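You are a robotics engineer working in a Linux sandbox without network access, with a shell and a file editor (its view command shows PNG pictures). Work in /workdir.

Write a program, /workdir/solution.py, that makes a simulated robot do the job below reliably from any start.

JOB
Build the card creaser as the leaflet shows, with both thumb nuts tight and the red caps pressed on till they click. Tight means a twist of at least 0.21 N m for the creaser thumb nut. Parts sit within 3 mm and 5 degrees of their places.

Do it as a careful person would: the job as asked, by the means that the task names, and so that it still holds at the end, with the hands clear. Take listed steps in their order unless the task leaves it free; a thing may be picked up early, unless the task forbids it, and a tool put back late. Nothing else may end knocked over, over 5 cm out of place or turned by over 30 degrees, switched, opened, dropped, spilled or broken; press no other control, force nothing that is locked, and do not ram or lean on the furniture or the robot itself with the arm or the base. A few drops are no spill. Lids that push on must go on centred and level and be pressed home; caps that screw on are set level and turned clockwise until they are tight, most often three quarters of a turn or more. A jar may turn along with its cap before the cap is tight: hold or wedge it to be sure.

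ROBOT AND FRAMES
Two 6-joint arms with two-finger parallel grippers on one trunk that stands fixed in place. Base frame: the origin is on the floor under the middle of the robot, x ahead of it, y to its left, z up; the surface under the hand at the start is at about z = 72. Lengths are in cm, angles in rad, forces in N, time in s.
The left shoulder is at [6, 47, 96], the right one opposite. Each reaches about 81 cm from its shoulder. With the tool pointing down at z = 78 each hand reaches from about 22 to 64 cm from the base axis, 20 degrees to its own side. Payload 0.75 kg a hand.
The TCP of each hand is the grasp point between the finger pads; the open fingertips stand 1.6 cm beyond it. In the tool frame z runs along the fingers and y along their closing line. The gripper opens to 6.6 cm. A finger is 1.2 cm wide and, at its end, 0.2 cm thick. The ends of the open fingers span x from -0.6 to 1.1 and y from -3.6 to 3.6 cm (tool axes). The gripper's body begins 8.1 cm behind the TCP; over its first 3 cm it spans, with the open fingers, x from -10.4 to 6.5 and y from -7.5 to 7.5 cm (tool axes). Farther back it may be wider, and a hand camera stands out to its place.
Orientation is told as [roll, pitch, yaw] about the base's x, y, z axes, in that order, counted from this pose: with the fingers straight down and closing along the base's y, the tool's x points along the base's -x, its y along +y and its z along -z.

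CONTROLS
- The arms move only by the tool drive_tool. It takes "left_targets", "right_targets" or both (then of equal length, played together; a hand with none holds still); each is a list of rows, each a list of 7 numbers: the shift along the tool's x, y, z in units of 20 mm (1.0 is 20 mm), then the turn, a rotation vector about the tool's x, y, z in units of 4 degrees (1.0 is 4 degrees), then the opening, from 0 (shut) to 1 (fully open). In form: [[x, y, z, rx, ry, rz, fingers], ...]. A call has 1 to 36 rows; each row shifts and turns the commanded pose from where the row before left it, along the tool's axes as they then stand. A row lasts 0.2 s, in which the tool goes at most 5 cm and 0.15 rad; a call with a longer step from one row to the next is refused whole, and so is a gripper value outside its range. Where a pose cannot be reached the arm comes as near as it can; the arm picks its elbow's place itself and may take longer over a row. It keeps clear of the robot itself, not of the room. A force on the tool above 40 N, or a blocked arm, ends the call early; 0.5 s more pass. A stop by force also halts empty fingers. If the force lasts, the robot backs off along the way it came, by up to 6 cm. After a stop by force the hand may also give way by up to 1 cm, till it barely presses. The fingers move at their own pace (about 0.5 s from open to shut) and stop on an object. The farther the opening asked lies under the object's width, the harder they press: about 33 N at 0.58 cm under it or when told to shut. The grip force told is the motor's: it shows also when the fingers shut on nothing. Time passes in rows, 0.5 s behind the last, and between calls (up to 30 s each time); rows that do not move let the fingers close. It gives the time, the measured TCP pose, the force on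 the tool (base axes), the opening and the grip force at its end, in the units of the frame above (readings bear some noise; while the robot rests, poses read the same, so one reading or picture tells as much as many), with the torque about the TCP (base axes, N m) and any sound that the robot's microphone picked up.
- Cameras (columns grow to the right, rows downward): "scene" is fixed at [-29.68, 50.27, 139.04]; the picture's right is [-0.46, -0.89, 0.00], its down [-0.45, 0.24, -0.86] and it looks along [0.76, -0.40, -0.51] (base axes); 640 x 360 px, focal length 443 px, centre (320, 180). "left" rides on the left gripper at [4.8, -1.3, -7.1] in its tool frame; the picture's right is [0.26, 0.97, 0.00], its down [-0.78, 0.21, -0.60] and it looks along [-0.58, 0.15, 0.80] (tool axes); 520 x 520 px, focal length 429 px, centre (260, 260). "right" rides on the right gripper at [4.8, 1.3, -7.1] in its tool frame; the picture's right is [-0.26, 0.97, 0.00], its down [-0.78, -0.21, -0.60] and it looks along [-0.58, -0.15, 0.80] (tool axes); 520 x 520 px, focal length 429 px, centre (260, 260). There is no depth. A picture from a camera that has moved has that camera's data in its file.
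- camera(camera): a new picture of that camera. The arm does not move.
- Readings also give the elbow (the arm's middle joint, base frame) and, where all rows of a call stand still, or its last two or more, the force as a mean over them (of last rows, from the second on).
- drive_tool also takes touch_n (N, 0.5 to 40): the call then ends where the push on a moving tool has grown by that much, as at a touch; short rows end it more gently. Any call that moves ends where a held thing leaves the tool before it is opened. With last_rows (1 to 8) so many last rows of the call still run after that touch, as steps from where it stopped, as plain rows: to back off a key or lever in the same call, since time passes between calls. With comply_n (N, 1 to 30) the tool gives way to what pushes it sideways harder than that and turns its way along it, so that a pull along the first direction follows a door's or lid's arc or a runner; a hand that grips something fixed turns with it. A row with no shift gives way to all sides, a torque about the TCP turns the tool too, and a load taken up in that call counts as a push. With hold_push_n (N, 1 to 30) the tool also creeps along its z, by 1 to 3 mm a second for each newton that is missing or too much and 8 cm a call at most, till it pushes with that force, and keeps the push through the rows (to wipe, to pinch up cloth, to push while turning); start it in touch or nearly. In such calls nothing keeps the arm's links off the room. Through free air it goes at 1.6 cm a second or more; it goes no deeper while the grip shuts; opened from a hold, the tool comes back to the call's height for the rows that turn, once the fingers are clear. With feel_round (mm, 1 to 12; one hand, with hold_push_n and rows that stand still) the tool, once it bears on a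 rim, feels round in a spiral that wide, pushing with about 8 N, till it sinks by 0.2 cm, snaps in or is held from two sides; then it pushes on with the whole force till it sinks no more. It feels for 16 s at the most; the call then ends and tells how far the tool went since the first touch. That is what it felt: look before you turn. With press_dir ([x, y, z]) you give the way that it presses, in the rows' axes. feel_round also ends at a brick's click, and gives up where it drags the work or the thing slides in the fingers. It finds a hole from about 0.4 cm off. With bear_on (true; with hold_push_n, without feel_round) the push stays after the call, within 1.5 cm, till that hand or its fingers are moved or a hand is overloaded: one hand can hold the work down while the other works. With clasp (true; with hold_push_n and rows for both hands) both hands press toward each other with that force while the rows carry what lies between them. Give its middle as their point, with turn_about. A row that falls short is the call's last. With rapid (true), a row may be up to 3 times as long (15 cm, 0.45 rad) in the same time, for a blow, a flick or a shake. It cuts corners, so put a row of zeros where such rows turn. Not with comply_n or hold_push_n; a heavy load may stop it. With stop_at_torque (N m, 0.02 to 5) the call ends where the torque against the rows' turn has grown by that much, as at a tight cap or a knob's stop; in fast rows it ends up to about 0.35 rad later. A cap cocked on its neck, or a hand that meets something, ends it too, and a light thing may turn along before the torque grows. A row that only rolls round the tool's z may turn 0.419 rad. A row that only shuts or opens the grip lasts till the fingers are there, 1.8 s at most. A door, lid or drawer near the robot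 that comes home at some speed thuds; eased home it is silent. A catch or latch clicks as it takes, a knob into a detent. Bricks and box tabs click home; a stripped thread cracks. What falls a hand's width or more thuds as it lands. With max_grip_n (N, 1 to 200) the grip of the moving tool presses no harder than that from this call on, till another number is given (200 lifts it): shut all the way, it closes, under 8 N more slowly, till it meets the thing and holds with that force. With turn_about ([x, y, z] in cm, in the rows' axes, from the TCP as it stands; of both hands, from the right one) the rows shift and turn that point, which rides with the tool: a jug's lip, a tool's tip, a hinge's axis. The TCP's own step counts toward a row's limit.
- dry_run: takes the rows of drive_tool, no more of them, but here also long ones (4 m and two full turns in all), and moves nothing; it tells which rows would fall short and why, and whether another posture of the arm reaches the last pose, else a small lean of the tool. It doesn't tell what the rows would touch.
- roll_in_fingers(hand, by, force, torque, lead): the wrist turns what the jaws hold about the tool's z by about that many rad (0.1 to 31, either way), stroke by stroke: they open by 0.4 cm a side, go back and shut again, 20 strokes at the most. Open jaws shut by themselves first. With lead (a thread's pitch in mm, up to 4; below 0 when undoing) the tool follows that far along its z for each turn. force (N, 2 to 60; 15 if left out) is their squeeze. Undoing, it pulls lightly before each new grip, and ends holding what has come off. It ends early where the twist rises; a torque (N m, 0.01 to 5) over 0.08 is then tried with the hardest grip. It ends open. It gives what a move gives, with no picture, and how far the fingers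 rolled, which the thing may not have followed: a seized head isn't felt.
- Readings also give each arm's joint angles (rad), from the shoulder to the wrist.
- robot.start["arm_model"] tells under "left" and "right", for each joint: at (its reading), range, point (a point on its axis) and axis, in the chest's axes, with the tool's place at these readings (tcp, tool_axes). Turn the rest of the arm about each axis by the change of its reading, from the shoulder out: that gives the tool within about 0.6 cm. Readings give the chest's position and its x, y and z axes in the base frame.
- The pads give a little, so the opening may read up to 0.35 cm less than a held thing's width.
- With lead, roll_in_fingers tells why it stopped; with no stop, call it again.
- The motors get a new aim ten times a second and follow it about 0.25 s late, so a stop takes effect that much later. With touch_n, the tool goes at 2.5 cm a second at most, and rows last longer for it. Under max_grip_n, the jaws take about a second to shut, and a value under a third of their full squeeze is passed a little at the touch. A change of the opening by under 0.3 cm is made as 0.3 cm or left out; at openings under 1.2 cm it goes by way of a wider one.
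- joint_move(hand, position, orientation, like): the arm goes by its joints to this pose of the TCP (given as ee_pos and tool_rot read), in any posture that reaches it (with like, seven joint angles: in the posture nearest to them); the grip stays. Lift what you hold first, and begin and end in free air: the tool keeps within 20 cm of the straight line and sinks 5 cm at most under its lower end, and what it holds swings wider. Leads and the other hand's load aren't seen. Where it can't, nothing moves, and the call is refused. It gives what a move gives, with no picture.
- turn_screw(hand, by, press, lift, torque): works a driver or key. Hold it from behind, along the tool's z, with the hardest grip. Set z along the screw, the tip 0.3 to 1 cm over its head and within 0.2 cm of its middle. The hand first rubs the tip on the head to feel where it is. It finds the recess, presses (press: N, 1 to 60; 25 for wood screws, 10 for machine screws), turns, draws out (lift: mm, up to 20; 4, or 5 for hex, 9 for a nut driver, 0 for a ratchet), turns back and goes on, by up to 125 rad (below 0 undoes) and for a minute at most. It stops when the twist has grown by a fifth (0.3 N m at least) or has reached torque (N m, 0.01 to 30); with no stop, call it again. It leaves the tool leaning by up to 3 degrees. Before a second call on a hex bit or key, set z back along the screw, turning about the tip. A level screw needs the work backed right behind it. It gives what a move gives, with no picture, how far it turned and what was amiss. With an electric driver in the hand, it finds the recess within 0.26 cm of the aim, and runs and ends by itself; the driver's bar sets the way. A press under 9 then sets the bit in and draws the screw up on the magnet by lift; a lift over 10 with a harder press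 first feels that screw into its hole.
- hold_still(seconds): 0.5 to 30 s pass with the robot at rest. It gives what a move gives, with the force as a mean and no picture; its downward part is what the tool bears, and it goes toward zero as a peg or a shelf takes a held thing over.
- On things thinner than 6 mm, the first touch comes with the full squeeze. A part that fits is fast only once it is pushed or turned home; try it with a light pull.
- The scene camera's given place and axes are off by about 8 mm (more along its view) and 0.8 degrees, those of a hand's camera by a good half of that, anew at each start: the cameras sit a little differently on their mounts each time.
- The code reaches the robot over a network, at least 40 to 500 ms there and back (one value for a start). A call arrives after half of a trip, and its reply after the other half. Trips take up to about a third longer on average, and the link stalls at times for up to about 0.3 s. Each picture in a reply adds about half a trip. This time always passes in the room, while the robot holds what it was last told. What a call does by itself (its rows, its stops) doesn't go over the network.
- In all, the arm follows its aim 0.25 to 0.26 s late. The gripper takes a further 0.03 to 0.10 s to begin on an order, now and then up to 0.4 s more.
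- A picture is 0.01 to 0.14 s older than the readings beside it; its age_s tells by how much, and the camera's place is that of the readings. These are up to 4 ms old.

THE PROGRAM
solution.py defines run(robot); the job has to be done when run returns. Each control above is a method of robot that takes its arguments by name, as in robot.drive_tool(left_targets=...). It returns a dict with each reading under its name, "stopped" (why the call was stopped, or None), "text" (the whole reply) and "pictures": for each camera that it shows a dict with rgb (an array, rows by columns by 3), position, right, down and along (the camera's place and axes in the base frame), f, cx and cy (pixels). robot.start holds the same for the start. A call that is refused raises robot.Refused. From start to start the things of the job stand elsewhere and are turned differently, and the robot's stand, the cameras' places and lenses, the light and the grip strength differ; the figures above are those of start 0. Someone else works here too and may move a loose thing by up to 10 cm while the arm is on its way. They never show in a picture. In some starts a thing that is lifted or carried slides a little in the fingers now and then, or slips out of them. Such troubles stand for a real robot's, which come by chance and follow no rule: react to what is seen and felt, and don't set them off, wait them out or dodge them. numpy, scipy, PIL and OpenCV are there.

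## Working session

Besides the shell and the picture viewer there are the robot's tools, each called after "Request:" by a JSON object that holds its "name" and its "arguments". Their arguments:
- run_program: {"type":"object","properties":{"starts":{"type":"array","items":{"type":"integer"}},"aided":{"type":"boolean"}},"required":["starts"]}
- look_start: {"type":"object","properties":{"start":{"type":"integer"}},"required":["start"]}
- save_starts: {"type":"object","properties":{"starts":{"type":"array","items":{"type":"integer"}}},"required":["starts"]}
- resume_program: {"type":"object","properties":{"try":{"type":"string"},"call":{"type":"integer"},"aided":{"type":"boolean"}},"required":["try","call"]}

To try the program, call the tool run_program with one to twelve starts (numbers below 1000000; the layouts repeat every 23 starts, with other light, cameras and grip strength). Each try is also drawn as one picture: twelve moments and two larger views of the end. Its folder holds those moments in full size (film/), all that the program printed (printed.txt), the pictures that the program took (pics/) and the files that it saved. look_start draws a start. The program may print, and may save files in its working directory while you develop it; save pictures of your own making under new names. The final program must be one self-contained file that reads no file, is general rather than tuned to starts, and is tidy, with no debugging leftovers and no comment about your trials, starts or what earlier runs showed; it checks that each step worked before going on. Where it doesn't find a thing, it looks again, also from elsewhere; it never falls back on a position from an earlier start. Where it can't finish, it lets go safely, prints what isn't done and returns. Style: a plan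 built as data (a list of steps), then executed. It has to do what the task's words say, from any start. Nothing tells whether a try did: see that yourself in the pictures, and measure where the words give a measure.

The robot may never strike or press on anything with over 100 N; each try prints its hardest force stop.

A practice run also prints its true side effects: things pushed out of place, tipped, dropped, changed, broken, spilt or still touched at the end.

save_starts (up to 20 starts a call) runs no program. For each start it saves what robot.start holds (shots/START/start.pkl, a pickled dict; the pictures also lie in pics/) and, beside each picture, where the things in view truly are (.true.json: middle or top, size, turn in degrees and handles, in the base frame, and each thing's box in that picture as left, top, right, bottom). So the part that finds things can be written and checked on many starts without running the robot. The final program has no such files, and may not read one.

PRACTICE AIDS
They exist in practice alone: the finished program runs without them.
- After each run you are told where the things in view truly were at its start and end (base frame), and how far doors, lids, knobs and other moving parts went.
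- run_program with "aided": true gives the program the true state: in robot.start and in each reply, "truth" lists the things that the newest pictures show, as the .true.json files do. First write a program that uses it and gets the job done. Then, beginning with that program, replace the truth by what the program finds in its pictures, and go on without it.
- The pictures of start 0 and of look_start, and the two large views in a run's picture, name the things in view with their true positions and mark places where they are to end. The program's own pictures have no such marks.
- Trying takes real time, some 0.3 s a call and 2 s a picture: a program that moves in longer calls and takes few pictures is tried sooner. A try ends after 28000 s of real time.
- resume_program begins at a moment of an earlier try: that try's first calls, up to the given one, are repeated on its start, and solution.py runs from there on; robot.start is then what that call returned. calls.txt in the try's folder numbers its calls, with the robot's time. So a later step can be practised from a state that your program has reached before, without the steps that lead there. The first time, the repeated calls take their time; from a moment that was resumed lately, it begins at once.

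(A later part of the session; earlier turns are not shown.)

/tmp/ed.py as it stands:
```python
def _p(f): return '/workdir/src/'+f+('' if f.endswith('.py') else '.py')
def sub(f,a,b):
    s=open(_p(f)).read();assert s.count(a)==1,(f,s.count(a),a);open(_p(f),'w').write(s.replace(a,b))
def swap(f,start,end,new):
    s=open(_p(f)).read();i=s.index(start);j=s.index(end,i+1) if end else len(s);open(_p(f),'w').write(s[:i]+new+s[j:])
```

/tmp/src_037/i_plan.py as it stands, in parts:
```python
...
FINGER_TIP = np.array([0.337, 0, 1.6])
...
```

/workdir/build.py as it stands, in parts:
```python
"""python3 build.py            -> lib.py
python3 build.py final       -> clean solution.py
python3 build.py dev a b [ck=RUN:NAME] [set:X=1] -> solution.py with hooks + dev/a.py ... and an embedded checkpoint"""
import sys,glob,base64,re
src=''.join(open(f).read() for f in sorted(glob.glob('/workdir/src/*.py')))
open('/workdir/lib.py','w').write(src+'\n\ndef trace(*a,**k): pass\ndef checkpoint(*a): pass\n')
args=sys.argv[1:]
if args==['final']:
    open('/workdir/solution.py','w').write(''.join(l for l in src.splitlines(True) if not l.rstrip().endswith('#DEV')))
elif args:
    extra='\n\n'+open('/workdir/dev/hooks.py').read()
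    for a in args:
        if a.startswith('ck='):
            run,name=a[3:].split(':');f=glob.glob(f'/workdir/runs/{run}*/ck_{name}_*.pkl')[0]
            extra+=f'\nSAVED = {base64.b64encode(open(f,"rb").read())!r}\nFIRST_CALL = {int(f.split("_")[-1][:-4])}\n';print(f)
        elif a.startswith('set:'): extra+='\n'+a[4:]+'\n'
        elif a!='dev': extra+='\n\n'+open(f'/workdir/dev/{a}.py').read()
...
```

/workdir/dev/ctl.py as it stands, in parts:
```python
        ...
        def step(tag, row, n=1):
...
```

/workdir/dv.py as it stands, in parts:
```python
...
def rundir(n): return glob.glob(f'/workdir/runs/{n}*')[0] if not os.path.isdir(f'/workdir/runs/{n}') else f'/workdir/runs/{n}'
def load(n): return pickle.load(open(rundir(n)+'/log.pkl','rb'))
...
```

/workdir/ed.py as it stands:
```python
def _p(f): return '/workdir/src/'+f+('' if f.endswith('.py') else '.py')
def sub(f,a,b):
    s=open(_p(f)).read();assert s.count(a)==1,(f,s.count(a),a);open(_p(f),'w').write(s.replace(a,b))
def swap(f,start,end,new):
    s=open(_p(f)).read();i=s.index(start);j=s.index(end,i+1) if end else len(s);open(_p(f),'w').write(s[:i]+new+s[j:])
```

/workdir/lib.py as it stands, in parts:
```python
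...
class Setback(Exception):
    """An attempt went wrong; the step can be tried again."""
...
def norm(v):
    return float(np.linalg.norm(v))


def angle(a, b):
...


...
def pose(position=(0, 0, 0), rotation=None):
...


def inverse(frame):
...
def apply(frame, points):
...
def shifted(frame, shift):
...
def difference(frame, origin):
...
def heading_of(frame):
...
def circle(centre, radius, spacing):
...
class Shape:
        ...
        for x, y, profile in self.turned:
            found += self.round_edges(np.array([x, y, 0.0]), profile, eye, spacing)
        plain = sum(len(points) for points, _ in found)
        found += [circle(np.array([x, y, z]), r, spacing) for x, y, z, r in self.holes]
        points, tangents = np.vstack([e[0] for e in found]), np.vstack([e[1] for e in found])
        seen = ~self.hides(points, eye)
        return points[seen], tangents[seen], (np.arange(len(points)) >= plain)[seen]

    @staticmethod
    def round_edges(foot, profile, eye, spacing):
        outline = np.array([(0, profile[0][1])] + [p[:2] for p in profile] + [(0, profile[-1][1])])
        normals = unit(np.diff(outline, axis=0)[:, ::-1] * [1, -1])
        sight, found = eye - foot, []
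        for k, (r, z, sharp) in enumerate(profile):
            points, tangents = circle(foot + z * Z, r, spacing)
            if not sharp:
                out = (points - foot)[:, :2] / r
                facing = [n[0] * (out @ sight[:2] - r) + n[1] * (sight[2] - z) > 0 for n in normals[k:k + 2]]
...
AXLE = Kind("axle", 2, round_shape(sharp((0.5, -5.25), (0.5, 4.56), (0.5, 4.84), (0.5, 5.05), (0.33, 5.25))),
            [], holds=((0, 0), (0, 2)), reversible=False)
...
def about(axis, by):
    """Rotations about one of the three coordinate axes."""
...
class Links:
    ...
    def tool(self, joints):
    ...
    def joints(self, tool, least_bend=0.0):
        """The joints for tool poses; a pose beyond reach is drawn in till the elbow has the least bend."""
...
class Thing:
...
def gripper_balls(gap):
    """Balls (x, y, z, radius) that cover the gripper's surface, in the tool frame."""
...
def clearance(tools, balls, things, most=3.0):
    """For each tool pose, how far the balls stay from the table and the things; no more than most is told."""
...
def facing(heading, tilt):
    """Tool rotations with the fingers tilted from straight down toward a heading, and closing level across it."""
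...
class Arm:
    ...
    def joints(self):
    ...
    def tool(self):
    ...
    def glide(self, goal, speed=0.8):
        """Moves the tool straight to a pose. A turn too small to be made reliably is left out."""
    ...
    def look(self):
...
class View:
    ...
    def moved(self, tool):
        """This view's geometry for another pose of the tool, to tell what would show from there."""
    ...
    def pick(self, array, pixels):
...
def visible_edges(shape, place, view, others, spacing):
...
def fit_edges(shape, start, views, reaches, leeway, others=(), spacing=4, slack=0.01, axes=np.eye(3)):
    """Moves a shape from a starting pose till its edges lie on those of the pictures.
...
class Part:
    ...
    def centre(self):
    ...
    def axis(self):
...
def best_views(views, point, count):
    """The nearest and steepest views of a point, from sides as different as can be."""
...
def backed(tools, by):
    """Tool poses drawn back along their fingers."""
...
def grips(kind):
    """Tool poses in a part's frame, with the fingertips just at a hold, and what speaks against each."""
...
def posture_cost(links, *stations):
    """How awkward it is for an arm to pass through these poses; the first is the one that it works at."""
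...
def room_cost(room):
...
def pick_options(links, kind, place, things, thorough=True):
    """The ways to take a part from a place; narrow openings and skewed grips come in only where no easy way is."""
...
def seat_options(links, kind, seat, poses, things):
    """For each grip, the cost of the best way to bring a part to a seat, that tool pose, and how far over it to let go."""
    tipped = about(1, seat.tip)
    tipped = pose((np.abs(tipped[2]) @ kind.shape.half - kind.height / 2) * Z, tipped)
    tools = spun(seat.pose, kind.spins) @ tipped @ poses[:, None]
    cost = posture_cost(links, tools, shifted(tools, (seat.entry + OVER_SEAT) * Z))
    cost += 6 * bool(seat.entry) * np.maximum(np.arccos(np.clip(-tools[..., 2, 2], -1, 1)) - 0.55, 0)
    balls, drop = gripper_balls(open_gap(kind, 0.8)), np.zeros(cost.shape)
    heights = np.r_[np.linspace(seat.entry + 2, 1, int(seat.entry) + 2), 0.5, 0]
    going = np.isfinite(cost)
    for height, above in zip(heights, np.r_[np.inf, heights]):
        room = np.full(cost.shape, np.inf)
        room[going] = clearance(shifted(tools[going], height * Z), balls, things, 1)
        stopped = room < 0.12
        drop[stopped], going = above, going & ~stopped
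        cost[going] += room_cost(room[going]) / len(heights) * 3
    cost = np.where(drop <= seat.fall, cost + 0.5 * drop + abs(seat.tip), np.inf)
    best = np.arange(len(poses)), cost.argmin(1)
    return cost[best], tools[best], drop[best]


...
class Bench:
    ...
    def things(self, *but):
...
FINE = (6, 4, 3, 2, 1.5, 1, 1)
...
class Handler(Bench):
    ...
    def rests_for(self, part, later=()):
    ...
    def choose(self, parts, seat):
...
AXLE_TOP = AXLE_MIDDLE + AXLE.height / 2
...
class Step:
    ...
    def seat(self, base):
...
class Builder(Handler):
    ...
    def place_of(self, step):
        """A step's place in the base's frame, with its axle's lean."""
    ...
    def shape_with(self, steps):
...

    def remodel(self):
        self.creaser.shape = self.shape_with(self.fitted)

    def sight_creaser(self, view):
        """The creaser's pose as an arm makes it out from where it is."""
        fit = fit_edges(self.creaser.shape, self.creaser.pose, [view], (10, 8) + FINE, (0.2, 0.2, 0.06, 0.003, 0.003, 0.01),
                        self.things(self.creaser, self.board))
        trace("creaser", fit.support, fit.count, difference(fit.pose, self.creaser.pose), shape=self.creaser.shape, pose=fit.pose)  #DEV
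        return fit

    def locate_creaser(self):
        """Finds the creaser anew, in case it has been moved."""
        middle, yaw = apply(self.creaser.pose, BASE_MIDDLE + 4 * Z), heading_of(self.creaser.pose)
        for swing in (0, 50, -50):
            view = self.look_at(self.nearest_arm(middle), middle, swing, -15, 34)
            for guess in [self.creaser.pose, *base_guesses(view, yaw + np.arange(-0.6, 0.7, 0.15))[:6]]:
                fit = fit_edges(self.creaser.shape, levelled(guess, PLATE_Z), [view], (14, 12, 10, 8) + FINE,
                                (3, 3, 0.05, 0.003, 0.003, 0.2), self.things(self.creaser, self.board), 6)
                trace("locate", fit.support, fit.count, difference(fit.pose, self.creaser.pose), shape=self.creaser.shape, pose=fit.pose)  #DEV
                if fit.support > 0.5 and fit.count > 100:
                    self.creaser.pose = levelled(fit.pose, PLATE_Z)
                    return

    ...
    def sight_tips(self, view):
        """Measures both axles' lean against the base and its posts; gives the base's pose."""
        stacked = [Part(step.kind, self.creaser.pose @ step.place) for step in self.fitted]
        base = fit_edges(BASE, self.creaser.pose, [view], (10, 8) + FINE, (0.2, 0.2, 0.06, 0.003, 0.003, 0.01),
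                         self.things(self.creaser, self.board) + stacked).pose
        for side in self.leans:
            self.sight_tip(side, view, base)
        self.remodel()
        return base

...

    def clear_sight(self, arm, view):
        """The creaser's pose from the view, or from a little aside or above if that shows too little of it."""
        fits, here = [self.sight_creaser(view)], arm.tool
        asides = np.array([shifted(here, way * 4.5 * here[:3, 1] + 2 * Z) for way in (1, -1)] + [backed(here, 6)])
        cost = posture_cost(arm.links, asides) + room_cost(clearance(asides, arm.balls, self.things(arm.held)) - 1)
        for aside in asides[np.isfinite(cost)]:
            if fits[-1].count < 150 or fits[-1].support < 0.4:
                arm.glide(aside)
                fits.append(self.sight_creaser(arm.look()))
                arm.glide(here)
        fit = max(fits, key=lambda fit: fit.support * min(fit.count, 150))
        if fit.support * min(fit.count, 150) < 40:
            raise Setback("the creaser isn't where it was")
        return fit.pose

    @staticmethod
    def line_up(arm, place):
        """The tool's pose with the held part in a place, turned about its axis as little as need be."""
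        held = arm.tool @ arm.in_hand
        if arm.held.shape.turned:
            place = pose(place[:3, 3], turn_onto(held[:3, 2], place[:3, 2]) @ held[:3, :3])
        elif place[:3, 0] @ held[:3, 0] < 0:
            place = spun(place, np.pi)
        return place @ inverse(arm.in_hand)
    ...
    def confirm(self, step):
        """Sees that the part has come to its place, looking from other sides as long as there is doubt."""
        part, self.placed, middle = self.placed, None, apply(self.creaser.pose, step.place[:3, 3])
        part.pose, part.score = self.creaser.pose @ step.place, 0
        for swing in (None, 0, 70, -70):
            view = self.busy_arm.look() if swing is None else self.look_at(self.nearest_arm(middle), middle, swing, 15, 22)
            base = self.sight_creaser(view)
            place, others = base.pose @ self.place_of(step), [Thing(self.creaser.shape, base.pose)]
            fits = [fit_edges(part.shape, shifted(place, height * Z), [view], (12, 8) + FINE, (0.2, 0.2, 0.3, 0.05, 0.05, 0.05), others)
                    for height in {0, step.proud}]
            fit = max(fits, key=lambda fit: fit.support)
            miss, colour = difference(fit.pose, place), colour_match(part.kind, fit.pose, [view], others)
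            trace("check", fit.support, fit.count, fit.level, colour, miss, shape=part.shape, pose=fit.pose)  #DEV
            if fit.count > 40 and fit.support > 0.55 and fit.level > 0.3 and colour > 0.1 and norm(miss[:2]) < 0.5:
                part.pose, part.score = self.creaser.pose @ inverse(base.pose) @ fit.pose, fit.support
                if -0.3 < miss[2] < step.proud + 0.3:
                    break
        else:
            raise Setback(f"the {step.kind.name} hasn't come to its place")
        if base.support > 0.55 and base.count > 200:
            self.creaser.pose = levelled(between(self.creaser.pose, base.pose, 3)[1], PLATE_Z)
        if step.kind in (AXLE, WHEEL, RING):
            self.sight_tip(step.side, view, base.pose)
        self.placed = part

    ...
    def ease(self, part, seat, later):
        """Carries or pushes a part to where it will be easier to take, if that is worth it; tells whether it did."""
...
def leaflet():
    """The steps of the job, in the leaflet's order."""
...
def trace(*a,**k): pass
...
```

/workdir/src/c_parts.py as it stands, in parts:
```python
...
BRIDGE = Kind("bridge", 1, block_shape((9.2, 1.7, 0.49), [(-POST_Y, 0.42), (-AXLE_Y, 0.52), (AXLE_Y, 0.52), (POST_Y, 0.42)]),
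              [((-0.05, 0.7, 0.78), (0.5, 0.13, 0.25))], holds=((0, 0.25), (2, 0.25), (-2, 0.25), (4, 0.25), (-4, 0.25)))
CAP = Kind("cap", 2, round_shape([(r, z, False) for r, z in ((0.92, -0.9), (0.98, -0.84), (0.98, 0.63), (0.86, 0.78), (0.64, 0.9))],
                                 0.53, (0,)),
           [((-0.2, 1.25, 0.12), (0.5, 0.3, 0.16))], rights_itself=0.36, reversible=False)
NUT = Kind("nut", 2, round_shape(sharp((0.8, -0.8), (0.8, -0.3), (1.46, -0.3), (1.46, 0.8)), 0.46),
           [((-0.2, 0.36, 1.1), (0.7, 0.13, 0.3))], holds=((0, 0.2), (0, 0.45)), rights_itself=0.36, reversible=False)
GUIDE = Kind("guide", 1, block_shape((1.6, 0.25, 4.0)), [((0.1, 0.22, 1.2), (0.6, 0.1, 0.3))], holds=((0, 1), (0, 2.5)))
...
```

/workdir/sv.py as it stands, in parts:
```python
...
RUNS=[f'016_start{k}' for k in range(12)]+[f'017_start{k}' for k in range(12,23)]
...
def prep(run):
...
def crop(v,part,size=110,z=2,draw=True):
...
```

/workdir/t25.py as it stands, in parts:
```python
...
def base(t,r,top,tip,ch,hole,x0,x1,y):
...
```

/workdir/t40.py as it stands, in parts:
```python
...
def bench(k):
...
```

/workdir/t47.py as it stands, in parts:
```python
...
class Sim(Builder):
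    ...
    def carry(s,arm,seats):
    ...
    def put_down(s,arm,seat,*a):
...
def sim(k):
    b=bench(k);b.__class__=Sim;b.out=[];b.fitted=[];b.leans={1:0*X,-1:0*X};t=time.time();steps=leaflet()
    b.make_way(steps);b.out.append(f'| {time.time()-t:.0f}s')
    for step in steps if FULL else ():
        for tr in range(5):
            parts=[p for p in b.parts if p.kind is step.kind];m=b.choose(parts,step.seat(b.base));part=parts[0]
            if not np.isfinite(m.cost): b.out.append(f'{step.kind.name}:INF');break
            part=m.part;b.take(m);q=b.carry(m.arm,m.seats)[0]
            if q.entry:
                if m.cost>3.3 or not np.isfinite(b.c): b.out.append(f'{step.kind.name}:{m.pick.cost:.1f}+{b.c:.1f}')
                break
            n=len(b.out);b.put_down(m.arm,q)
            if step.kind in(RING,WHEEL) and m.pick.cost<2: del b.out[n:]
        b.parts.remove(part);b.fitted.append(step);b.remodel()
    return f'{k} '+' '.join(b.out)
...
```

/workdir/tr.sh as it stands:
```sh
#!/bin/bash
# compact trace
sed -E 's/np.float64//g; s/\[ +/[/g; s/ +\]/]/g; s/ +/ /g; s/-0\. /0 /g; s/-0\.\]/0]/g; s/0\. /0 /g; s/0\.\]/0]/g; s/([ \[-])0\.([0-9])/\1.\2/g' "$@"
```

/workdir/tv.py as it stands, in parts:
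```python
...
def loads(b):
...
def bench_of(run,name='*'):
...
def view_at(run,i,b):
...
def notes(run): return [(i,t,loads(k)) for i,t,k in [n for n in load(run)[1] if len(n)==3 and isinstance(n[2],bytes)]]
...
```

```bash
cd /workdir && export OMP_NUM_THREADS=1; cat > /tmp/e4.py <<'E'
from ed import *
sub('c_parts','holds=((0, 0.25), (2, 0.25), (-2, 0.25), (4, 0.25), (-4, 0.25)))','holds=tuple((x, 0.25) for x in (0, 2, -2, 4, -4, 6, -6, 8, -8)))')
sub('i_plan','''    cost += 6 * bool(seat.entry) * np.maximum(np.arccos(np.clip(-tools[..., 2, 2], -1, 1)) - 0.55, 0)
''','''    lean, off_centre = np.arccos(np.clip(-tools[..., 2, 2], -1, 1)), np.abs((poses @ pose(FINGER_TIP))[:, :1, 3])
    cost += bool(seat.entry) * (6 * np.maximum(lean - 0.55, 0) + 3 * np.maximum(off_centre - 4.5, 0))
''')
E
python3 /tmp/e4.py; sleep 100; cat /tmp/t20.txt | cut -c1-250
```

```text
016_start0 [ 10.69 -24.48   0.9    0.  ] | wheel: .87 .83 | ring: .96 .79 | bridge: 1.06 | cap: .97[1] .95[2] | nut: .90[54] .72[90] | sleeve: .91 .90 t=10
016_start1 [ 10.69 -24.42   1.14   0.  ] | wheel: .80 .72 | ring: .93 .79 | bridge: 1.08 | cap: .98[2] .95[2] | nut: .95[2] .71[90] | sleeve: .99 .80 t=13
016_start2 [ 10.64 -24.34   1.14  -0.  ] | wheel: .84 .74 | ring: .96 .80 | bridge: 1.09 | cap: .97[0] .96[0] | nut: .92(17.0,0/0) .88 | sleeve: .87 .84 t=10
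016_start3 [  9.97 -24.69   0.99  -0.  ] | wheel: .87 .83 | ring: .96 .92 | bridge: 1.07 | cap: 1.01[0] .93[1] | nut: .96 .89(34.1,25/0) | sleeve: .95 .92 t=10
016_start4 [ 10.75 -24.26   1.13  -0.  ] | wheel: .83 .83 | ring: .96 .96 | bridge: 1.06 | cap: 1.02[178] .99[1] | nut: .96[1] .90[1] | sleeve: .94 .86 t=9
016_start5 [ 10.88 -24.34   1.19  -0.  ] | wheel: .83 .80 | ring: .91 .78 | bridge: 1.08 | cap: 1.00[0] .96[1] | nut: .90(18.2,0/49) .61 | sleeve: .93 .90 t=12
016_start6 [ 10.63 -24.23   1.36  -0.  ] | wheel: .86 .70 | ring: .99 .98 | bridge: 1.04 | cap: .99[1] .99[1] | nut: .98[2] .93[0] | sleeve: .96 .90 t=12
016_start7 [  9.98 -24.48   1.33  -0.  ] | wheel: .86 .84 | ring: .86 .76 | bridge: 1.04 | cap: .95[2] .91[3] | nut: .88[1] .82[1] | sleeve: .89 .87 t=11
016_start8 [ 10.66 -24.36   0.97  -0.  ] | wheel: .85 .84 | ring: .75 .75 | bridge: .96 | cap: .99[1] .95[0] | nut: .93 .90 | sleeve: .91 .73 t=11
016_start9 [ 10.16 -24.6    1.03   0.  ] | wheel: .84 .82 | ring: .96 .93 | bridge: 1.07 | cap: .98[2] .77[7] | nut: .92[2] .89[1] | sleeve: .88 .79 t=10
016_start10 [ 10.44 -24.4    1.06  -0.  ] | wheel: .85 .80 | ring: .96 .95 | bridge: .98 | cap: .96[1] .94[2] | nut: .92(31.4,0/0) .87 | sleeve: .95 .91 t=9
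016_start11 [ 10.45 -24.37   1.12  -0.  ] | wheel: .84 .84 | ring: .90 .80 | bridge: 1.07 | cap: .92[2] .81[20] | nut: .92 .76 | sleeve: .94 .91 t=12
017_start12 [ 10.57 -24.42   1.02  -0.  ] | wheel: .82 .69 | ring: .98 .85 | bridge: 1.07 | cap: .90[1] .57[90] | nut: .87 .86(36.9,1/0) | sleeve: .98 .83 t=13
017_start13 [ 10.42 -24.47   1.1   -0.  ] | wheel: .85 .79 | ring: .96 .96 | bridge: 1.06 | cap: 1.00[1] .92[2] | nut: .93 .92(25.0,1/0) | sleeve: .92 .92 t=9
017_start14 [ 10.17 -24.44   1.26  -0.  ] | wheel: .84 .83 | ring: .93 .92 | bridge: 1.05 | cap: 1.00[1] .96[2] | nut: .92 .83 | sleeve: .95 .84 t=9
017_start15 [  9.98 -24.62   1.04   0.  ] | wheel: .86 .86 | ring: .94 .84 | bridge: 1.08 | cap: .97[1] .96[8] | nut: .90 .85(24.4,1/0) | sleeve: .93 .82 t=9
017_start16 [ 10.27 -24.57   1.13   0.  ] | wheel: .85 .82 | ring: .87 .73 | bridge: .98 | cap: .99[1] .97[1] | nut: .86[1] .70[62] | sleeve: .96 .66 t=19
017_start17 [ 10.42 -24.52   1.04  -0.  ] | wheel: .83 .78 | ring: .85 .81 | bridge: 1.02 | cap: 1.00[2] .98[0] | nut: .94(19.5,1/0) .92 | sleeve: .89 .83 t=9
017_start18 [ 10.49 -24.38   1.23   0.  ] | wheel: .83 .82 | ring: .80 .71 | bridge: .99 | cap: .93[2] .88[2] | nut: .94[1] .71[57] | sleeve: .94 .88 t=24
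017_start19 [ 10.6  -24.25   1.08   0.  ] | wheel: .88 .87 | ring: .84 .77 | bridge: 1.07 | cap: .99[0] .94[0] | nut: .90[0] .87[0] | sleeve: .99 .85 t=10
017_start20 [ 10.15 -24.55   1.15   0.  ] | wheel: .87 .85 | ring: .94 .86 | bridge: 1.03 | cap: .97[1] .72[12] | nut: .95[0] .91[2] | sleeve: .98 .84 t=10
017_start21 [ 10.46 -24.42   1.04  -0.  ] | wheel: .84 .84 | ring: .93 .91 | bridge: 1.03 | cap: .99[0] .96[1] | nut: .95[1] .84[1] | sleeve: .96 .85 t=9
017_start22 [ 10.87 -24.23   1.16  -0.  ] | wheel: .82 .80 | ring: .97 .80 | bridge: 1.08 | cap: .96[1] .95[1] | nut: .87 .85(10.7,1/0) | sleeve: .97 .92 t=9
```

```bash
cd /workdir && export OMP_NUM_THREADS=1; python3 build.py; time python3 t47.py full 2>&1 | cut -c1-330
```

```text
Still running in the background as job /tmp/bash_jobs.1000/11bbdb7386c6 (pid 8742).
```

```bash
cd /workdir && cat > /tmp/e5.py <<'E'
from ed import *
swap('p_build','    def remodel(self):','    def locate_creaser','''    def remodel(self):
        self.creaser.shape = self.shape_with(self.fitted)

    def landmarks(self):
        """The shape of what sits firmly in the creaser, and the things that may hide it."""
        loose = [step for step in self.fitted if step.meets == AXLE_TOP or step.kind is AXLE]
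        return (self.shape_with([step for step in self.fitted if step not in loose]),
                [Part(step.kind, self.creaser.pose @ self.place_of(step)) for step in loose] + self.things(self.creaser, self.board))

    def sight_creaser(self, view):
        """The creaser's pose as an arm makes it out from where it is."""
        shape, others = self.landmarks()
        fit = fit_edges(shape, self.creaser.pose, [view], (10, 8) + FINE, (0.07, 0.07, 0.02, 0.001, 0.001, 0.004), others)
        trace("creaser", fit.support, fit.count, difference(fit.pose, self.creaser.pose), shape=shape, pose=fit.pose)  #DEV
        return fit

''')
swap('p_build','        stacked = [Part(step.kind','        for side in self.leans','''        base = self.sight_creaser(view).pose
''')
swap('p_build','    def clear_sight(','    @staticmethod\n    def line_up','''    def clear_sight(self, arm, view):
        """The creaser's pose from the view or, if that shows too little of it, from where more will show."""
        fits, here, (shape, others) = [self.sight_creaser(view)], arm.tool, self.landmarks()
        shifts = np.array([length * way + 2 * Z for length in (4.5, 9) for way in circle(0, 1, 0.75)[0]] + [6 * Z])
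        asides = pose(here[:3, 3] + shifts, here[:3, :3])
        cost = posture_cost(arm.links, asides) + 0.15 * np.linalg.norm(shifts, axis=1)
        for share in (0.5, 1):
            cost += room_cost(clearance(shifted(asides, (share - 1) * shifts), arm.balls, self.things(arm.held)) - 1)
        others.remove(arm.held)
        for k, aside in enumerate(asides):
            points = visible_edges(shape, self.creaser.pose, view.moved(aside), others + [Part(arm.held.kind, aside @ arm.in_hand)], 4)[0]
            cost[k] -= min(len(points), 200) / 40
        for k in np.argsort(cost)[:min(np.isfinite(cost).sum(), 3)]:
            if fits[-1].count < 100 or fits[-1].support < 0.55:
                arm.glide(asides[k], 1.2)
                fits.append(self.sight_creaser(arm.look()))
                arm.glide(here, 1.2)
        fit = max(fits, key=lambda fit: fit.support ** 2 * min(fit.count, 100))
        if fit.count > 40 and fit.support < 0.4:
            raise Setback("the creaser isn't where it was")
        return fit.pose if fit.count > 40 else self.creaser.pose

''')
sub('p_build','base.support > 0.55 and base.count > 200','base.support > 0.6 and base.count > 130')
E
cat > t56.py <<'E'
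"""enter-stage creaser sightings, old vs new"""
from tv import *
import lib,collections
for run in sys.argv[1:]:
    N=notes(run);cks=sorted((int(f.split('_')[-1][:-4]),f) for f in glob.glob(rundir(run)+'/ck_[0-9]*.pkl'))
    steps=leaflet();prev=None
    for n,(i,t,k) in enumerate(N):
        if t=='held': held=k;hi=i
        if t!='creaser' or (n+1<len(N) and N[n+1][1]=='check'): continue
        b=loads(open([f for c,f in cks if c<=i][-1],'rb').read());st=steps[len(b.fitted)];b.fitted=steps[:len(b.fitted)]
        v=view_at(run,i,b);vh=view_at(run,hi,b);ih=inverse(vh.tool)@held['pose']
        b.parts=[Part(st.kind,v.tool@ih)];f=b.sight_creaser(v);shape,others=b.landmarks()
        best=0
        if i==hi:
            for s in [l*w+2*Z for l in (4.5,9) for w in circle(0,1,.75)[0]]:
                a=shifted(v.tool,s);best=max(best,len(visible_edges(shape,b.creaser.pose,v.moved(a),others[:len(others)-0 if 0 else None][:-1]+[Part(st.kind,a@ih)] if 0 else [o for o in others if o is not b.parts[0]]+[Part(st.kind,a@ih)],4)[0]))
        mid=apply(b.creaser.pose,st.place[:3,3]);sh=lambda p:(apply(p,st.place[:3,3])-mid)
        print(run[-2:],i,st.kind.name,int(i==hi),'%.2f %d %d'%(f.support,f.count,best),*sh(f.pose).round(2),*sh(k['pose']).round(2))
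E
sleep 200; cat /tmp/bash_jobs.1000/11bbdb7386c6/stdout /tmp/bash_jobs.1000/11bbdb7386c6/stderr
```

```text
(no output)
```

```bash
cd /workdir && export OMP_NUM_THREADS=1; cat /tmp/bash_jobs.1000/11bbdb7386c6/stdout /tmp/bash_jobs.1000/11bbdb7386c6/stderr | sed 's/, /,/g' | cut -c1-260; python3 /tmp/e5.py; python3 build.py; python3 t56.py 037_start4{6,8,9} 037_start5{0,1} > /tmp/a.txt 2>&1 & python3 t56.py 037_start5{2,3,4,5,6,7} > /tmp/b.txt 2>&1; wait; cat /tmp/a.txt /tmp/b.txt > /tmp/c.txt; python3 - <<'E'
import numpy as np,collections
R=collections.defaultdict(list)
for l in open('/tmp/c.txt'):
    w=l.split()
    try: x=np.array(w[3:],float)
    except: print(l);continue
    R[w[2]].append(x)
    if x[1]>0.55 and x[2]>=40 and np.hypot(*x[4:6])>0.17: print(l.strip())
for k,v in R.items():
    v=np.array(v);f=v[v[:,0]==1];g=v[(v[:,1]>0.55)&(v[:,2]>=100)]
    print(k,len(f),'ok first',((f[:,1]>.55)&(f[:,2]>=100)).sum(),'low support',((f[:,1]<.55)&(f[:,2]>=40)).sum(),'best aside',np.percentile(f[:,3],(0,10,50)),'new',np.percentile(np.hypot(g[:,4],g[:,5]),(50,90)).round(2) if len(g) else 0,'old',np.percentile(np.hypot(v[:,7],v[:,8]),(50,90)).round(2))
E
```

```text
0 ring[7,3]:2.0+2.6>[-11,8] | 15s ring:1.1+2.5 bridge:1.9+1.6 nut[-14,-13]:1.1+3.7>[-6,-20]
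1 | 7s wheel:0.8+3.0 nut[-14,11]:1.5+5.6>[-7,23]L
2 SHOVE ring[19,12] 4.9<3.4 right [ 3.4 -3.2] turn 0 | 15s ring[19,12]:4.7+3.0>[1,-27]
3 nut[11,-6]:1.0+2.5>[-10,-2] SHOVE bridge[16,2] 2.8<3.2 left [-8.  -1.6] turn 37 bridge[13,2]:1.7+4.3>[9,26] | 42s
4 SHOVE ring[17,-2] inf<2.8 | 18s ring:4.0+0.3 cap[20,-8]:1.5+12.8>[-7,-17]L cap[-7,-17]:1.3+8.0>[-7,-17]L cap[-7,-17]:0.2+3.8>[-7,-17]
5 SHOVE ring[17,2] inf<8.0 SHOVE bridge[11,-1] inf<2.6 bridge[11,-1]:3.6+4.2>[9,26] | 20s axle:1.4+3.9 ring:2.7+3.6 cap[-2,-28]:0.3+3.2>[-11,-8] guide[11,-31]:0.1+2.3>[-11,-8]
6 | 6s ring:1.4+2.5
7 | 8s
8 SHOVE nut[17,-25] inf<8.0 SHOVE bridge[17,-6] inf<inf | 28s wheel:0.9+3.0 sleeve[-11,-32]:0.1+2.4>[-11,3] bridge:INF nut:3.5+0.1
9 SHOVE sleeve[21,-2] 7.7<8.0 right [3.  3.6] turn 41 SHOVE sleeve[23,0] 13.0<2.9 right [-0.1  4.7] turn 41 | 30s sleeve[23,0]:3.9+6.1>[-1,-25]L
10 | 6s
11 | 6s ring[19,-5]:2.1+3.3>[0,-17] sleeve[14,-42]:1.4+3.5>[1,-17] nut[-15,3]:0.1+5.1>[0,-17]L
12 SHOVE cap[-14,-29] inf<3.1 SHOVE ring[16,2] 4.8<3.9 left [-8.2  0. ] turn 0 | 32s ring:4.9+0.7 cap[-14,-29]:1.8+3.4>[-2,-17]
13 | 7s ring:1.3+2.7
14 | 9s
15 | 6s
16 | 7s sleeve:1.8+1.6 nut[-12,-31]:0.4+2.7>[-8,-16] nut:0.8+3.0 guide[10,-31]:0.0+2.1>[-8,-16]
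17 | 6s
18 SHOVE bridge[17,2] 1.4<3.4 left [-7.6  3. ] turn 33 | 28s ring[18,16]:2.8+3.7>[-3,18] nut[18,-16]:0.4+3.2>[-6,-19]
19 | 6s ring[18,9]:2.8+3.5>[-11,8]
20 SHOVE ring[15,4] inf<2.8 ring[15,4]:3.8+3.3>[-10,5] SHOVE bridge[17,-6] 3.4<3.8 right [-4.6  0.8] turn -16 | 13s sleeve:1.9+1.5
21 | 5s ring:2.3+2.0 sleeve[22,-34]:0.6+5.5>[-7,-18]L
22 bridge[11,-1]:1.4+3.8>[9,19] | 8s

real	16m33.130s
user	32m1.844s
sys	0m21.012s
46 626 ring 1 0.82 70 122 0.24 0.04 0.01 0.24 -0.09 -0.04
46 633 ring 0 0.79 59 0 0.15 0.14 0.0 0.27 -0.01 0.01
48 631 sleeve 1 0.75 138 173 0.28 -0.04 0.0 0.28 -0.05 -0.0
48 634 sleeve 0 0.87 158 0 0.26 -0.06 -0.0 0.26 -0.06 -0.02
48 743 bridge 0 0.86 59 0 0.24 -0.03 -0.01 0.21 -0.05 0.02
48 772 nut 1 0.85 127 260 0.21 0.03 0.01 0.2 0.01 0.06
49 671 sleeve 1 0.85 191 288 -0.17 0.06 -0.02 -0.12 0.03 -0.07
53 270 wheel 1 0.89 131 249 0.16 0.18 -0.0 0.17 0.14 -0.01
53 665 nut 0 0.62 88 0 -0.19 -0.04 -0.01 -0.2 -0.11 0.01
53 673 nut 0 0.71 66 0 -0.19 -0.04 -0.01 -0.21 -0.05 0.01
55 555 sleeve 1 0.81 54 140 0.18 0.06 0.0 0.19 0.07 0.01
55 558 sleeve 0 0.77 93 0 0.18 0.06 0.01 0.18 0.07 0.02
axle 22 ok first 20 low support 0 best aside [206.  254.4 303. ] new [0.05 0.1 ] old [0.07 0.12]
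ring 50 ok first 45 low support 0 best aside [122.  203.8 308. ] new [0.05 0.11] old [0.07 0.22]
wheel 47 ok first 23 low support 0 best aside [ 87.  145.6 243. ] new [0.05 0.12] old [0.08 0.18]
sleeve 21 ok first 14 low support 0 best aside [ 20. 136. 250.] new [0.06 0.22] old [0.06 0.23]
bridge 9 ok first 0 low support 0 best aside [115.  120.6 152. ] new [0.03 0.03] old [0.06 0.17]
nut 15 ok first 10 low support 0 best aside [169.  186.6 320. ] new [0.1  0.14] old [0.11 0.16]
cap 15 ok first 15 low support 0 best aside [272. 305. 422.] new [0.06 0.09] old [0.08 0.11]
guide 5 ok first 4 low support 1 best aside [302.  308.8 338. ] new [0.06 0.08] old [0.09 0.18]
```

```bash
cd /workdir && export OMP_NUM_THREADS=1; ./tr.sh runs/037_start54/trace.txt | grep -E "shove|ease|== bridge|examine bridge|gripped 3.3" | head; ./tr.sh runs/037_start55/trace.txt | grep -E "shove|ease|== .* sleeve" | head;  cat > t57.py <<'E'
from t40 import *
import sys
from tv import bench_of
for b in (bench(8),bench_of('037_start54','stock')):
    p=[p for p in b.parts if p.kind is BRIDGE][0];print(p.centre.round(2),p.pose[:3,0].round(2),p.axis.round(2),b.base[:3,3].round(1),[(q.kind.name,q.centre.round(1).tolist()) for q in b.parts if q is not p and norm(q.centre-p.centre)<16])
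    for arm in b.arms.values():
        P=sorted(pick_options(arm.links,BRIDGE,p.pose,b.things(p)),key=lambda k:k.cost)[:4]
        for k in P: print(arm.hand,round(k.cost,2),apply(inverse(k.frame)@k.tool,FINGER_TIP).round(1),k.tool[:3,2].round(2),k.gap)
E
python3 t57.py
```

```text
82 177s == ease nut inf inf inf
82 177s shove nut inf 8
82 177s == ease bridge 4.33 4.00 8.51
82 177s shove bridge inf 3.00
99 246s creaser .91 255 [.02 .08 -.04 0 0 0]
111 275s creaser .96 228 [-.02 0 .04 0 0 0]
126 306s creaser .87 367 [.01 .04 .01 0 0 0]
151 375s creaser .89 341 [.02 .01 -.01 0 0 0]
188 484s creaser .82 333 [-.04 .05 .01 0 0 0]
200 510s creaser .77 423 [-.04 .06 0 0 0 0]
100 210s creaser .91 92 [.05 .09 -.04 0 0 0]
103 216s creaser .87 118 [.05 .09 .01 0 0 0]
107 224s creaser .78 130 [.05 .06 0 0 0 0]
111 232s creaser .90 141 [.02 .02 .01 0 0 0]
120 252s creaser .92 119 [.01 -.01 .07 0 0 0]
136 282s creaser .88 128 [.03 .05 .01 0 0 0]
139 287s creaser .81 147 [.01 .06 -.02 0 0 0]
143 295s creaser .75 109 [.02 -.01 .02 0 0 .01]
147 303s creaser .85 146 [.01 .03 -.02 0 0 0]
156 323s creaser .84 273 [.04 .04 .01 0 0 0]
[67.95 -9.28 73.56] [-0.13  0.99  0.01] [0.13 0.01 0.99] [50.5 -2.8 75. ] [('axle', [61.1, -21.2, 79.0])]
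[68.04 -9.4  73.62] [ 0.98  0.13 -0.12] [0.12 0.   0.99] [50.6 -2.8 75. ] [('axle', [61.2, -21.3, 79.1])]
right 4.0 [-3.6  0.1 -0.3] [ 0.51  0.2  -0.84] 4.9
right 4.31 [3.9 0.  0.4] [ 0.51  0.2  -0.84] 4.9
right 4.33 [-1.7  0.1  0. ] [ 0.64  0.24 -0.73] 4.9
right 4.72 [-5.4  0.1 -0.5] [ 0.51  0.2  -0.84] 4.9
```

```bash
cd /workdir && export OMP_NUM_THREADS=1; head -22 t27.py; cat > /tmp/q.py <<'E'
import sys;sys.path.insert(0,'/workdir')
from sv import *
import pickle
R=pickle.load(open('found.pkl','rb'))
for r in RUNS: print(r[9:],R[r]['bridge'][0][0][:3,0].round(2),end=' ')
base,V=prep(RUNS[8]);p=Part(BRIDGE,*R[RUNS[8]]['bridge'][0])
cv2.imwrite('v/a.png',np.hstack([crop(v,p,150) for v in best_views(V,p.centre,3)]))
E
python3 /tmp/q.py
```

```text
from sv import *
import pickle,time,sys
R=pickle.load(open('found.pkl','rb'));K={k.name:k for k in LOOSE_KINDS}
def world(k):
    run=RUNS[k];base,arms,_=arms_of(run);base=shifted(base,0.2*Z)
    rack=R[run]['rack'][0][0]
    parts=[Part(AXLE,rack@pose(a)) for a in AXLES_IN_RACK]+[Part(GUIDE,rack@pose(GUIDE_IN_RACK))]
    for n,kind in K.items(): parts+=[Part(kind,spun(p,np.pi/2) if kind is BRIDGE else p,s) for p,s in R[run][n][:kind.count]]
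    return base,arms,[Thing(BOARD,base),Thing(BASE,base),Thing(RACK,rack)],parts
if __name__=='__main__':
    base,arms,fixed,parts=world(int(sys.argv[1]))
    for p in parts:
        s=f'{p.kind.name:7s}{(p.centre-base[:3,3]).round()} tilt {np.degrees(angle(p.axis,Z)):.0f}';t=time.time()
        for h,a in arms.items():
            c,tools=pick_options(a.links,p.kind,p.pose,fixed+[q for q in parts if q is not p])
            g=grips(p.kind)[0];ph=np.degrees(np.arctan2(g[:,0,2],-g[:,2,2]))[np.isfinite(c)].round().astype(int)
            s+=f'  {h} {c.min():.2f} {(int(ph.min()),int(ph.max())) if len(ph) else ""}'
        print(s,f'{time.time()-t:.2f}s')
    for kind,seat in((AXLE,Seat(base@pose((0,2.2,3.75)),1.5)),(WHEEL,Seat(base@pose((0,2.2,.7)),9)),(RING,Seat(base@pose((0,-2.2,.7)),9))):
        ax=[Part(AXLE,base@pose((0,y,3.75))) for y in(2.2,-2.2)] if kind is not AXLE else []
        for h,a in arms.items():
            t=time.time();g=grips(kind)[0];c,tools,drop=seat_options(a.links,kind,seat,backed(g,-.5),fixed+ax+parts[2:]);ph=np.degrees(np.arctan2(g[:,0,2],-g[:,2,2])).round().astype(int)
0 [-0.09  1.    0.03] 1 [-0.01  1.   -0.  ] 2 [-0.05  1.   -0.  ] 3 [ 0.98  0.2  -0.  ] 4 [-0.02  1.    0.  ] 5 [-0.02  1.   -0.  ] 6 [ 0.99  0.11 -0.  ] 7 [-0.76  0.65 -0.  ] 8 [ 0.98  0.13 -0.13] 9 [ 0.01  1.   -0.  ] 10 [-0.49  0.87  0.1 ] 11 [0. 1. 0.] 12 [-0.  1.  0.] 13 [-0.78  0.63  0.  ] 14 [ 0.22  0.98 -0.  ] 15 [ 0.02  1.   -0.  ] 16 [-0.99  0.13  0.  ] 17 [ 0.63  0.78 -0.  ] 18 [-0.92  0.36  0.12] 19 [-0.01  1.   -0.  ] 20 [-0.98  0.16  0.12] 21 [ 0.25  0.97 -0.  ] 22 [-0.02  1.   -0.  ] 
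```

View /workdir/v/a.png

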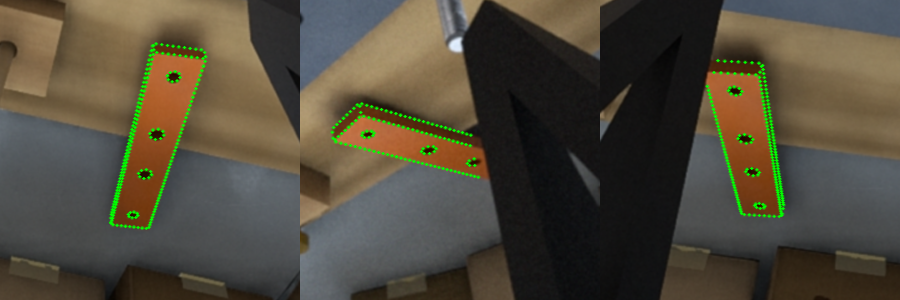

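```bash
cd /workdir && export OMP_NUM_THREADS=1; sed -i 's/Part(kind,spun(p,np.pi\/2) if kind is BRIDGE else p,s)/Part(kind,p,s)/' t27.py; cat > t58.py <<'E'
"""offline: one kind only"""
from t47 import *
def sim(a):
    k,kind=a;kind=K[kind]
    b=bench(k);b.__class__=Sim;b.out=[];b.fitted=[];b.leans={1:0*X,-1:0*X};t=time.time();steps=leaflet()
    last=max(j for j,s in enumerate(steps) if s.kind is kind);later=[Thing(b.shape_with(steps[:last]),b.base)];step=steps[last]
    take=b.take
    def tk(m): take(m);b.out.append(f'({m.arm.hand} hold {apply(inverse(m.pick.frame)@m.pick.tool,FINGER_TIP)[0]:.0f} lean {np.degrees(angle(m.pick.tool[:3,2],-Z)):.0f})')
    b.take=tk
    for _ in range(4):
        if not any(b.ease(p,step.seat(b.base),later) for p in b.parts if p.kind is kind): break
    b.out.append('|');b.fitted=steps[:last];b.remodel();b.parts=[p for p in b.parts if p.kind in (kind,CAP,NUT,GUIDE)]
    for tr in range(4):
        m=b.choose([p for p in b.parts if p.kind is kind],step.seat(b.base))
        if not np.isfinite(m.cost): b.out.append('INF');break
        b.take(m);q=b.carry(m.arm,m.seats)[0]
        if q.entry: b.out.append(f'{m.pick.cost:.1f}+{b.c:.1f}');break
        b.put_down(m.arm,q)
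    return f'{k} '+' '.join(b.out)+f' {time.time()-t:.0f}s'
if __name__=='__main__':
    with Pool(2) as p:
        for r in p.imap(sim,[(int(a),sys.argv[1]) for a in sys.argv[2:] or range(23)]): print(r,flush=True)
E
timeout 560 python3 t58.py bridge | sed 's/, /,/g'
```

```text
0 SHOVE bridge[18,-5] 4.8<inf right [-4.7 -0.4] turn -16 SHOVE bridge[15,-5] 4.3<3.2 right [ 8.  -1.6] turn -33 | (right hold 0 lean 24) 5.3+0.4 20s
1 | (right hold 0 lean 10) 0.1+0.2 1s
2 | (right hold 0 lean 10) 0.3+0.2 1s
3 SHOVE bridge[16,2] 13.2<inf left [ 0.9 -4.6] turn 16 SHOVE bridge[16,0] inf<inf | INF 11s
4 | (right hold -2 lean 20) 1.1+0.2 0s
5 SHOVE bridge[11,-1] 6.1<3.3 left [ 0.1 -4.7] turn 0 | (left hold 4 lean 40) 4.7+1.9 7s
6 | (right hold 0 lean 20) 0.2+0.3 1s
7 | (left hold 0 lean 30) 1.2+0.6 1s
8 SHOVE bridge[17,-6] inf<3.0 | (right hold -4 lean 35) 3.9+1.6 6s
9 | (right hold 0 lean 20) 0.4+0.2 1s
10 | (left hold 3 lean 35) 3.3+inf 4s
11 | (right hold 0 lean 10) 0.1+0.1 1s
12 | (right hold 0 lean 20) 0.3+0.2 0s
13 SHOVE bridge[17,-3] 1.1<2.0 right [-5.2 -6.4] turn 37 | (right hold 0 lean 20) 0.4+0.2 9s
14 | (right hold 0 lean 20) 0.9+0.2 1s
15 | (right hold 0 lean 20) 0.5+0.2 1s
16 | (left hold 2 lean 10) 0.5+0.1 1s
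17 | (right hold 0 lean 10) 0.2+0.2 1s
18 | (left hold 0 lean 23) 0.5+0.7 1s
19 | (right hold 0 lean 20) 0.4+0.2 1s
20 SHOVE bridge[17,-6] 5.6<2.0 right [0.8 4.6] turn -18 | (right hold -4 lean 24) 3.6+0.4 7s
21 | (right hold 0 lean 30) 0.9+0.4 1s
22 | (left hold -4 lean 20) 1.8+0.3 1s
```

```bash
cd /workdir && export OMP_NUM_THREADS=1; cat > t59.py <<'E'
from t40 import *
import sys
for k in map(int,sys.argv[1:]):
    b=bench(k);p=[p for p in b.parts if p.kind is BRIDGE][0];things=b.things(p);print('layout',k,p.centre.round(1),p.pose[:3,0].round(2),p.axis.round(2))
    out=[]
    for arm in b.arms.values():
        L=arm.links
        for x in (-8,-6,-4,0,4,6,8):
            H,T,Rl=(a.ravel() for a in np.meshgrid(np.radians(np.arange(-180,180,10)),np.radians(np.arange(-60,61,10)),np.radians([0,-10,10,-20,20,-30,30])))
            R=facing(H,T)@about(0,Rl);own=p.pose[:3,:3].T@R
            skew=np.arccos(np.abs(own[:,1,1]));ok=skew<0.8;R=R[ok];skew=skew[ok];own=own[ok];H,T,Rl=H[ok],T[ok],Rl[ok]
            for dz in (0.1,-0.2):
                tools=pose(apply(p.pose,np.array([x,0,dz])),R)@pose(-FINGER_TIP)
                c=posture_cost(L,tools,shifted(tools,4*Z));f=np.isfinite(c)
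                # pads' height on the side faces
                tipz=dz+np.abs(own[:,2,1])*1.7/np.abs(own[:,1,1]);f&=tipz<0.35
                room=np.full(len(c),-9.);room[f]=clearance(tools[f],gripper_balls(6.2),things,1) if f.any() else []
                for j in np.flatnonzero(f): out.append((c[j]+2*skew[j]+(0 if room[j]>0.05 else 50-room[j]),arm.hand,x,dz,*np.degrees([H[j],T[j],Rl[j],skew[j]]).round(),round(room[j],2),round(tipz[j],2),L.joints(tools[j])[2].round(2)))
    for o in sorted(out)[:8]: print(round(o[0],2),*o[1:])
E
python3 t59.py 0 3 5 10
```

```text
layout 0 [ 63.2 -13.   73.3] [-0.09  1.    0.03] [0.38 0.   0.93]
3.1 right 4 -0.2 50.0 40.0 -10.0 40.0 0.13 0.22 0.66
3.34 right 6 -0.2 50.0 50.0 -10.0 40.0 0.07 0.27 0.78
52.55 right -8 -0.2 50.0 30.0 -10.0 41.0 -0.13 0.17 0.74
52.72 right 0 -0.2 50.0 40.0 -10.0 40.0 0.01 0.22 0.78
52.72 right -4 -0.2 50.0 30.0 -10.0 41.0 0.0 0.17 0.65
53.0 right -6 -0.2 50.0 30.0 -10.0 41.0 -0.47 0.17 0.7
53.13 right -8 0.1 40.0 30.0 -20.0 43.0 -0.08 0.1 0.68
53.19 right -6 -0.2 60.0 40.0 -10.0 32.0 -0.62 0.23 0.74
layout 3 [62.4  3.3 73.6] [ 0.98  0.2  -0.  ] [ 0. -0.  1.]
1.64 right -8 0.1 20.0 40.0 0.0 8.0 0.16 0.11 0.69
1.96 left -8 0.1 -20.0 30.0 0.0 32.0 0.13 0.1 0.69
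2.03 left -6 0.1 -10.0 40.0 0.0 22.0 0.25 0.1 0.72
2.15 left -8 0.1 -10.0 30.0 0.0 22.0 0.27 0.1 0.59
2.47 left -6 0.1 -30.0 30.0 0.0 42.0 0.1 0.1 0.65
2.47 left -4 0.1 -10.0 40.0 0.0 22.0 0.24 0.1 0.62
51.75 right -8 0.1 10.0 40.0 -10.0 9.0 -0.18 0.32 0.77
51.75 right -8 -0.2 20.0 40.0 0.0 8.0 -0.07 -0.19 0.69
layout 5 [61.9  7.4 73.7] [-0.02  1.   -0.  ] [-0.01  0.    1.  ]
1.46 left 8 0.1 -70.0 30.0 0.0 19.0 0.34 0.12 0.73
1.49 left 8 0.1 110.0 -30.0 0.0 19.0 0.34 0.12 0.77
1.59 left 8 0.1 -60.0 30.0 0.0 29.0 0.34 0.12 0.84
1.62 left 8 0.1 -80.0 40.0 0.0 9.0 0.27 0.12 0.73
1.62 left 8 0.1 100.0 -40.0 0.0 9.0 0.27 0.12 0.75
1.63 left 8 0.1 -70.0 40.0 0.0 19.0 0.27 0.12 0.89
1.65 left 8 0.1 110.0 -40.0 0.0 19.0 0.27 0.12 0.91
1.67 left 8 0.1 120.0 -30.0 0.0 29.0 0.34 0.12 0.87
layout 10 [57.7 -3.2 73.6] [-0.49  0.87  0.1 ] [ 0.2  -0.    0.98]
0.77 left 8 0.1 -50.0 30.0 10.0 5.0 0.59 0.13 0.86
0.79 left 8 -0.2 -50.0 30.0 10.0 5.0 0.29 -0.17 0.86
0.8 left 8 -0.2 -60.0 30.0 0.0 10.0 0.12 0.1 0.89
0.92 left 8 0.1 130.0 -30.0 -10.0 5.0 0.59 0.13 0.9
0.93 left 8 -0.2 130.0 -30.0 -10.0 5.0 0.29 -0.17 0.9
0.95 left 8 -0.2 120.0 -30.0 0.0 10.0 0.72 0.1 0.93
0.99 left 8 0.1 -60.0 30.0 10.0 6.0 0.59 0.16 0.76
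1.01 left 8 0.1 -40.0 30.0 10.0 14.0 0.59 0.11 0.92
```

```bash
cd /workdir && export OMP_NUM_THREADS=1; cat > t57.py <<'E'
from t40 import *
import sys
for k in map(int,sys.argv[1:]):
    b=bench(k);b.leans={1:0*X,-1:0*X};steps=leaflet();later=[Thing(b.shape_with(steps[:14]),b.base)]
    p=[p for p in b.parts if p.kind is BRIDGE][0];print('layout',k,b.base[:2,3].round(1))
    rests=b.rests_for(p,later);print([(((s.pose-b.base)[:2,3]).round().astype(int).tolist(),round(np.degrees(heading_of(s.pose)))) for s in rests])
    for arm in b.arms.values():
        P=sorted(pick_options(arm.links,BRIDGE,p.pose,b.things(p)),key=lambda k:k.cost)[:5]
        for q in P:
            g=backed(grips(BRIDGE)[0][q.grip],-.6)[None]
            print(arm.hand,round(q.cost,2),apply(inverse(q.frame)@q.tool,FINGER_TIP).round(1),q.tool[:3,2].round(2),q.gap,np.array([seat_options(arm.links,BRIDGE,s,g,b.things(p)+later)[0][0] for s in rests]).round(1))
E
python3 t57.py 0 3 5 10 | sed 's/, /,/g' | ./tr.sh
```

```text
layout 0 [45.4 -7.9]
[([6,24],0),([-2,-13],0),([-3,-25],0),([-2,-26],45),([5,28],45),([-3,22],45),([-7,-21],90),([-11,12],90),([-2,28],90),([5,26],135),([4,25],135),([-4,-31],135)]
layout 3 [46.5 1.2]
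[([0,30],0),([-4,-20],0),([2,13],0),([7,20],45),([2,-16],45),([-7,-27],45),([9,26],90),([2,-27],90),([-11,-11],90),([-6,-22],135),([9,27],135),([-6,-18],135)]
layout 5 [50.9 8.2]
[([-3,-20],0),([-3,-19],0),([1,21],0),([-1,-20],45),([9,26],45),([7,-10],45),([-7,-20],90),([3,-28],90),([7,28],90),([-3,-21],135),([-2,-22],135),([8,31],135)]
left 4.23 [3.8 0 0] [.15 -.63 -.76] 4.9 [inf inf inf inf inf inf inf inf 2.8 inf inf 1.4]
left 4.29 [-3.8 0 0] [.15 -.63 -.76] 4.9 [inf inf inf inf 1.3 inf inf inf 2.1 inf inf 1.5]
left 4.52 [5.8 0 0] [.15 -.63 -.76] 4.9 [inf inf inf inf inf inf inf inf 3.1 2. inf 1.4]
left 4.53 [-5.8 0 0] [.15 -.63 -.76] 4.9 [inf inf inf inf 1.3 inf inf inf 2.9 1.7 inf 1.5]
left 4.69 [-3.8 0 .1] [.17 -.75 -.64] 4.9 [inf inf inf inf inf inf inf inf 3.4 inf inf 2.1]
layout 10 [40.7 -3.]
[([-3,-14],0),([5,27],0),([-3,-13],0),([8,-9],45),([7,28],45),([3,-15],45),([-11,2],90),([3,-27],90),([7,11],135),([-5,-18],135),([9,8],135)]
left 2.98 [-5.8 0 0] [.16 -.56 -.82] 5.2 [inf 2.7 inf inf 1.3 inf 2.1 inf inf inf inf]
left 3.05 [5.8 0 0] [.16 -.56 -.82] 5.2 [inf 2.6 inf inf 4. inf inf inf inf inf inf]
left 3.12 [-5.7 0 0] [.24 -.66 -.71] 5.2 [inf inf inf inf 1.6 inf inf inf inf inf inf]
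left 3.2 [-7.6 0 -.3] [.16 -.56 -.82] 5.2 [inf 2.7 inf inf 1.3 inf 2.3 inf inf inf inf]
left 3.31 [7.6 0 -.3] [.16 -.56 -.82] 5.2 [inf inf inf inf inf inf inf inf inf inf inf]
```

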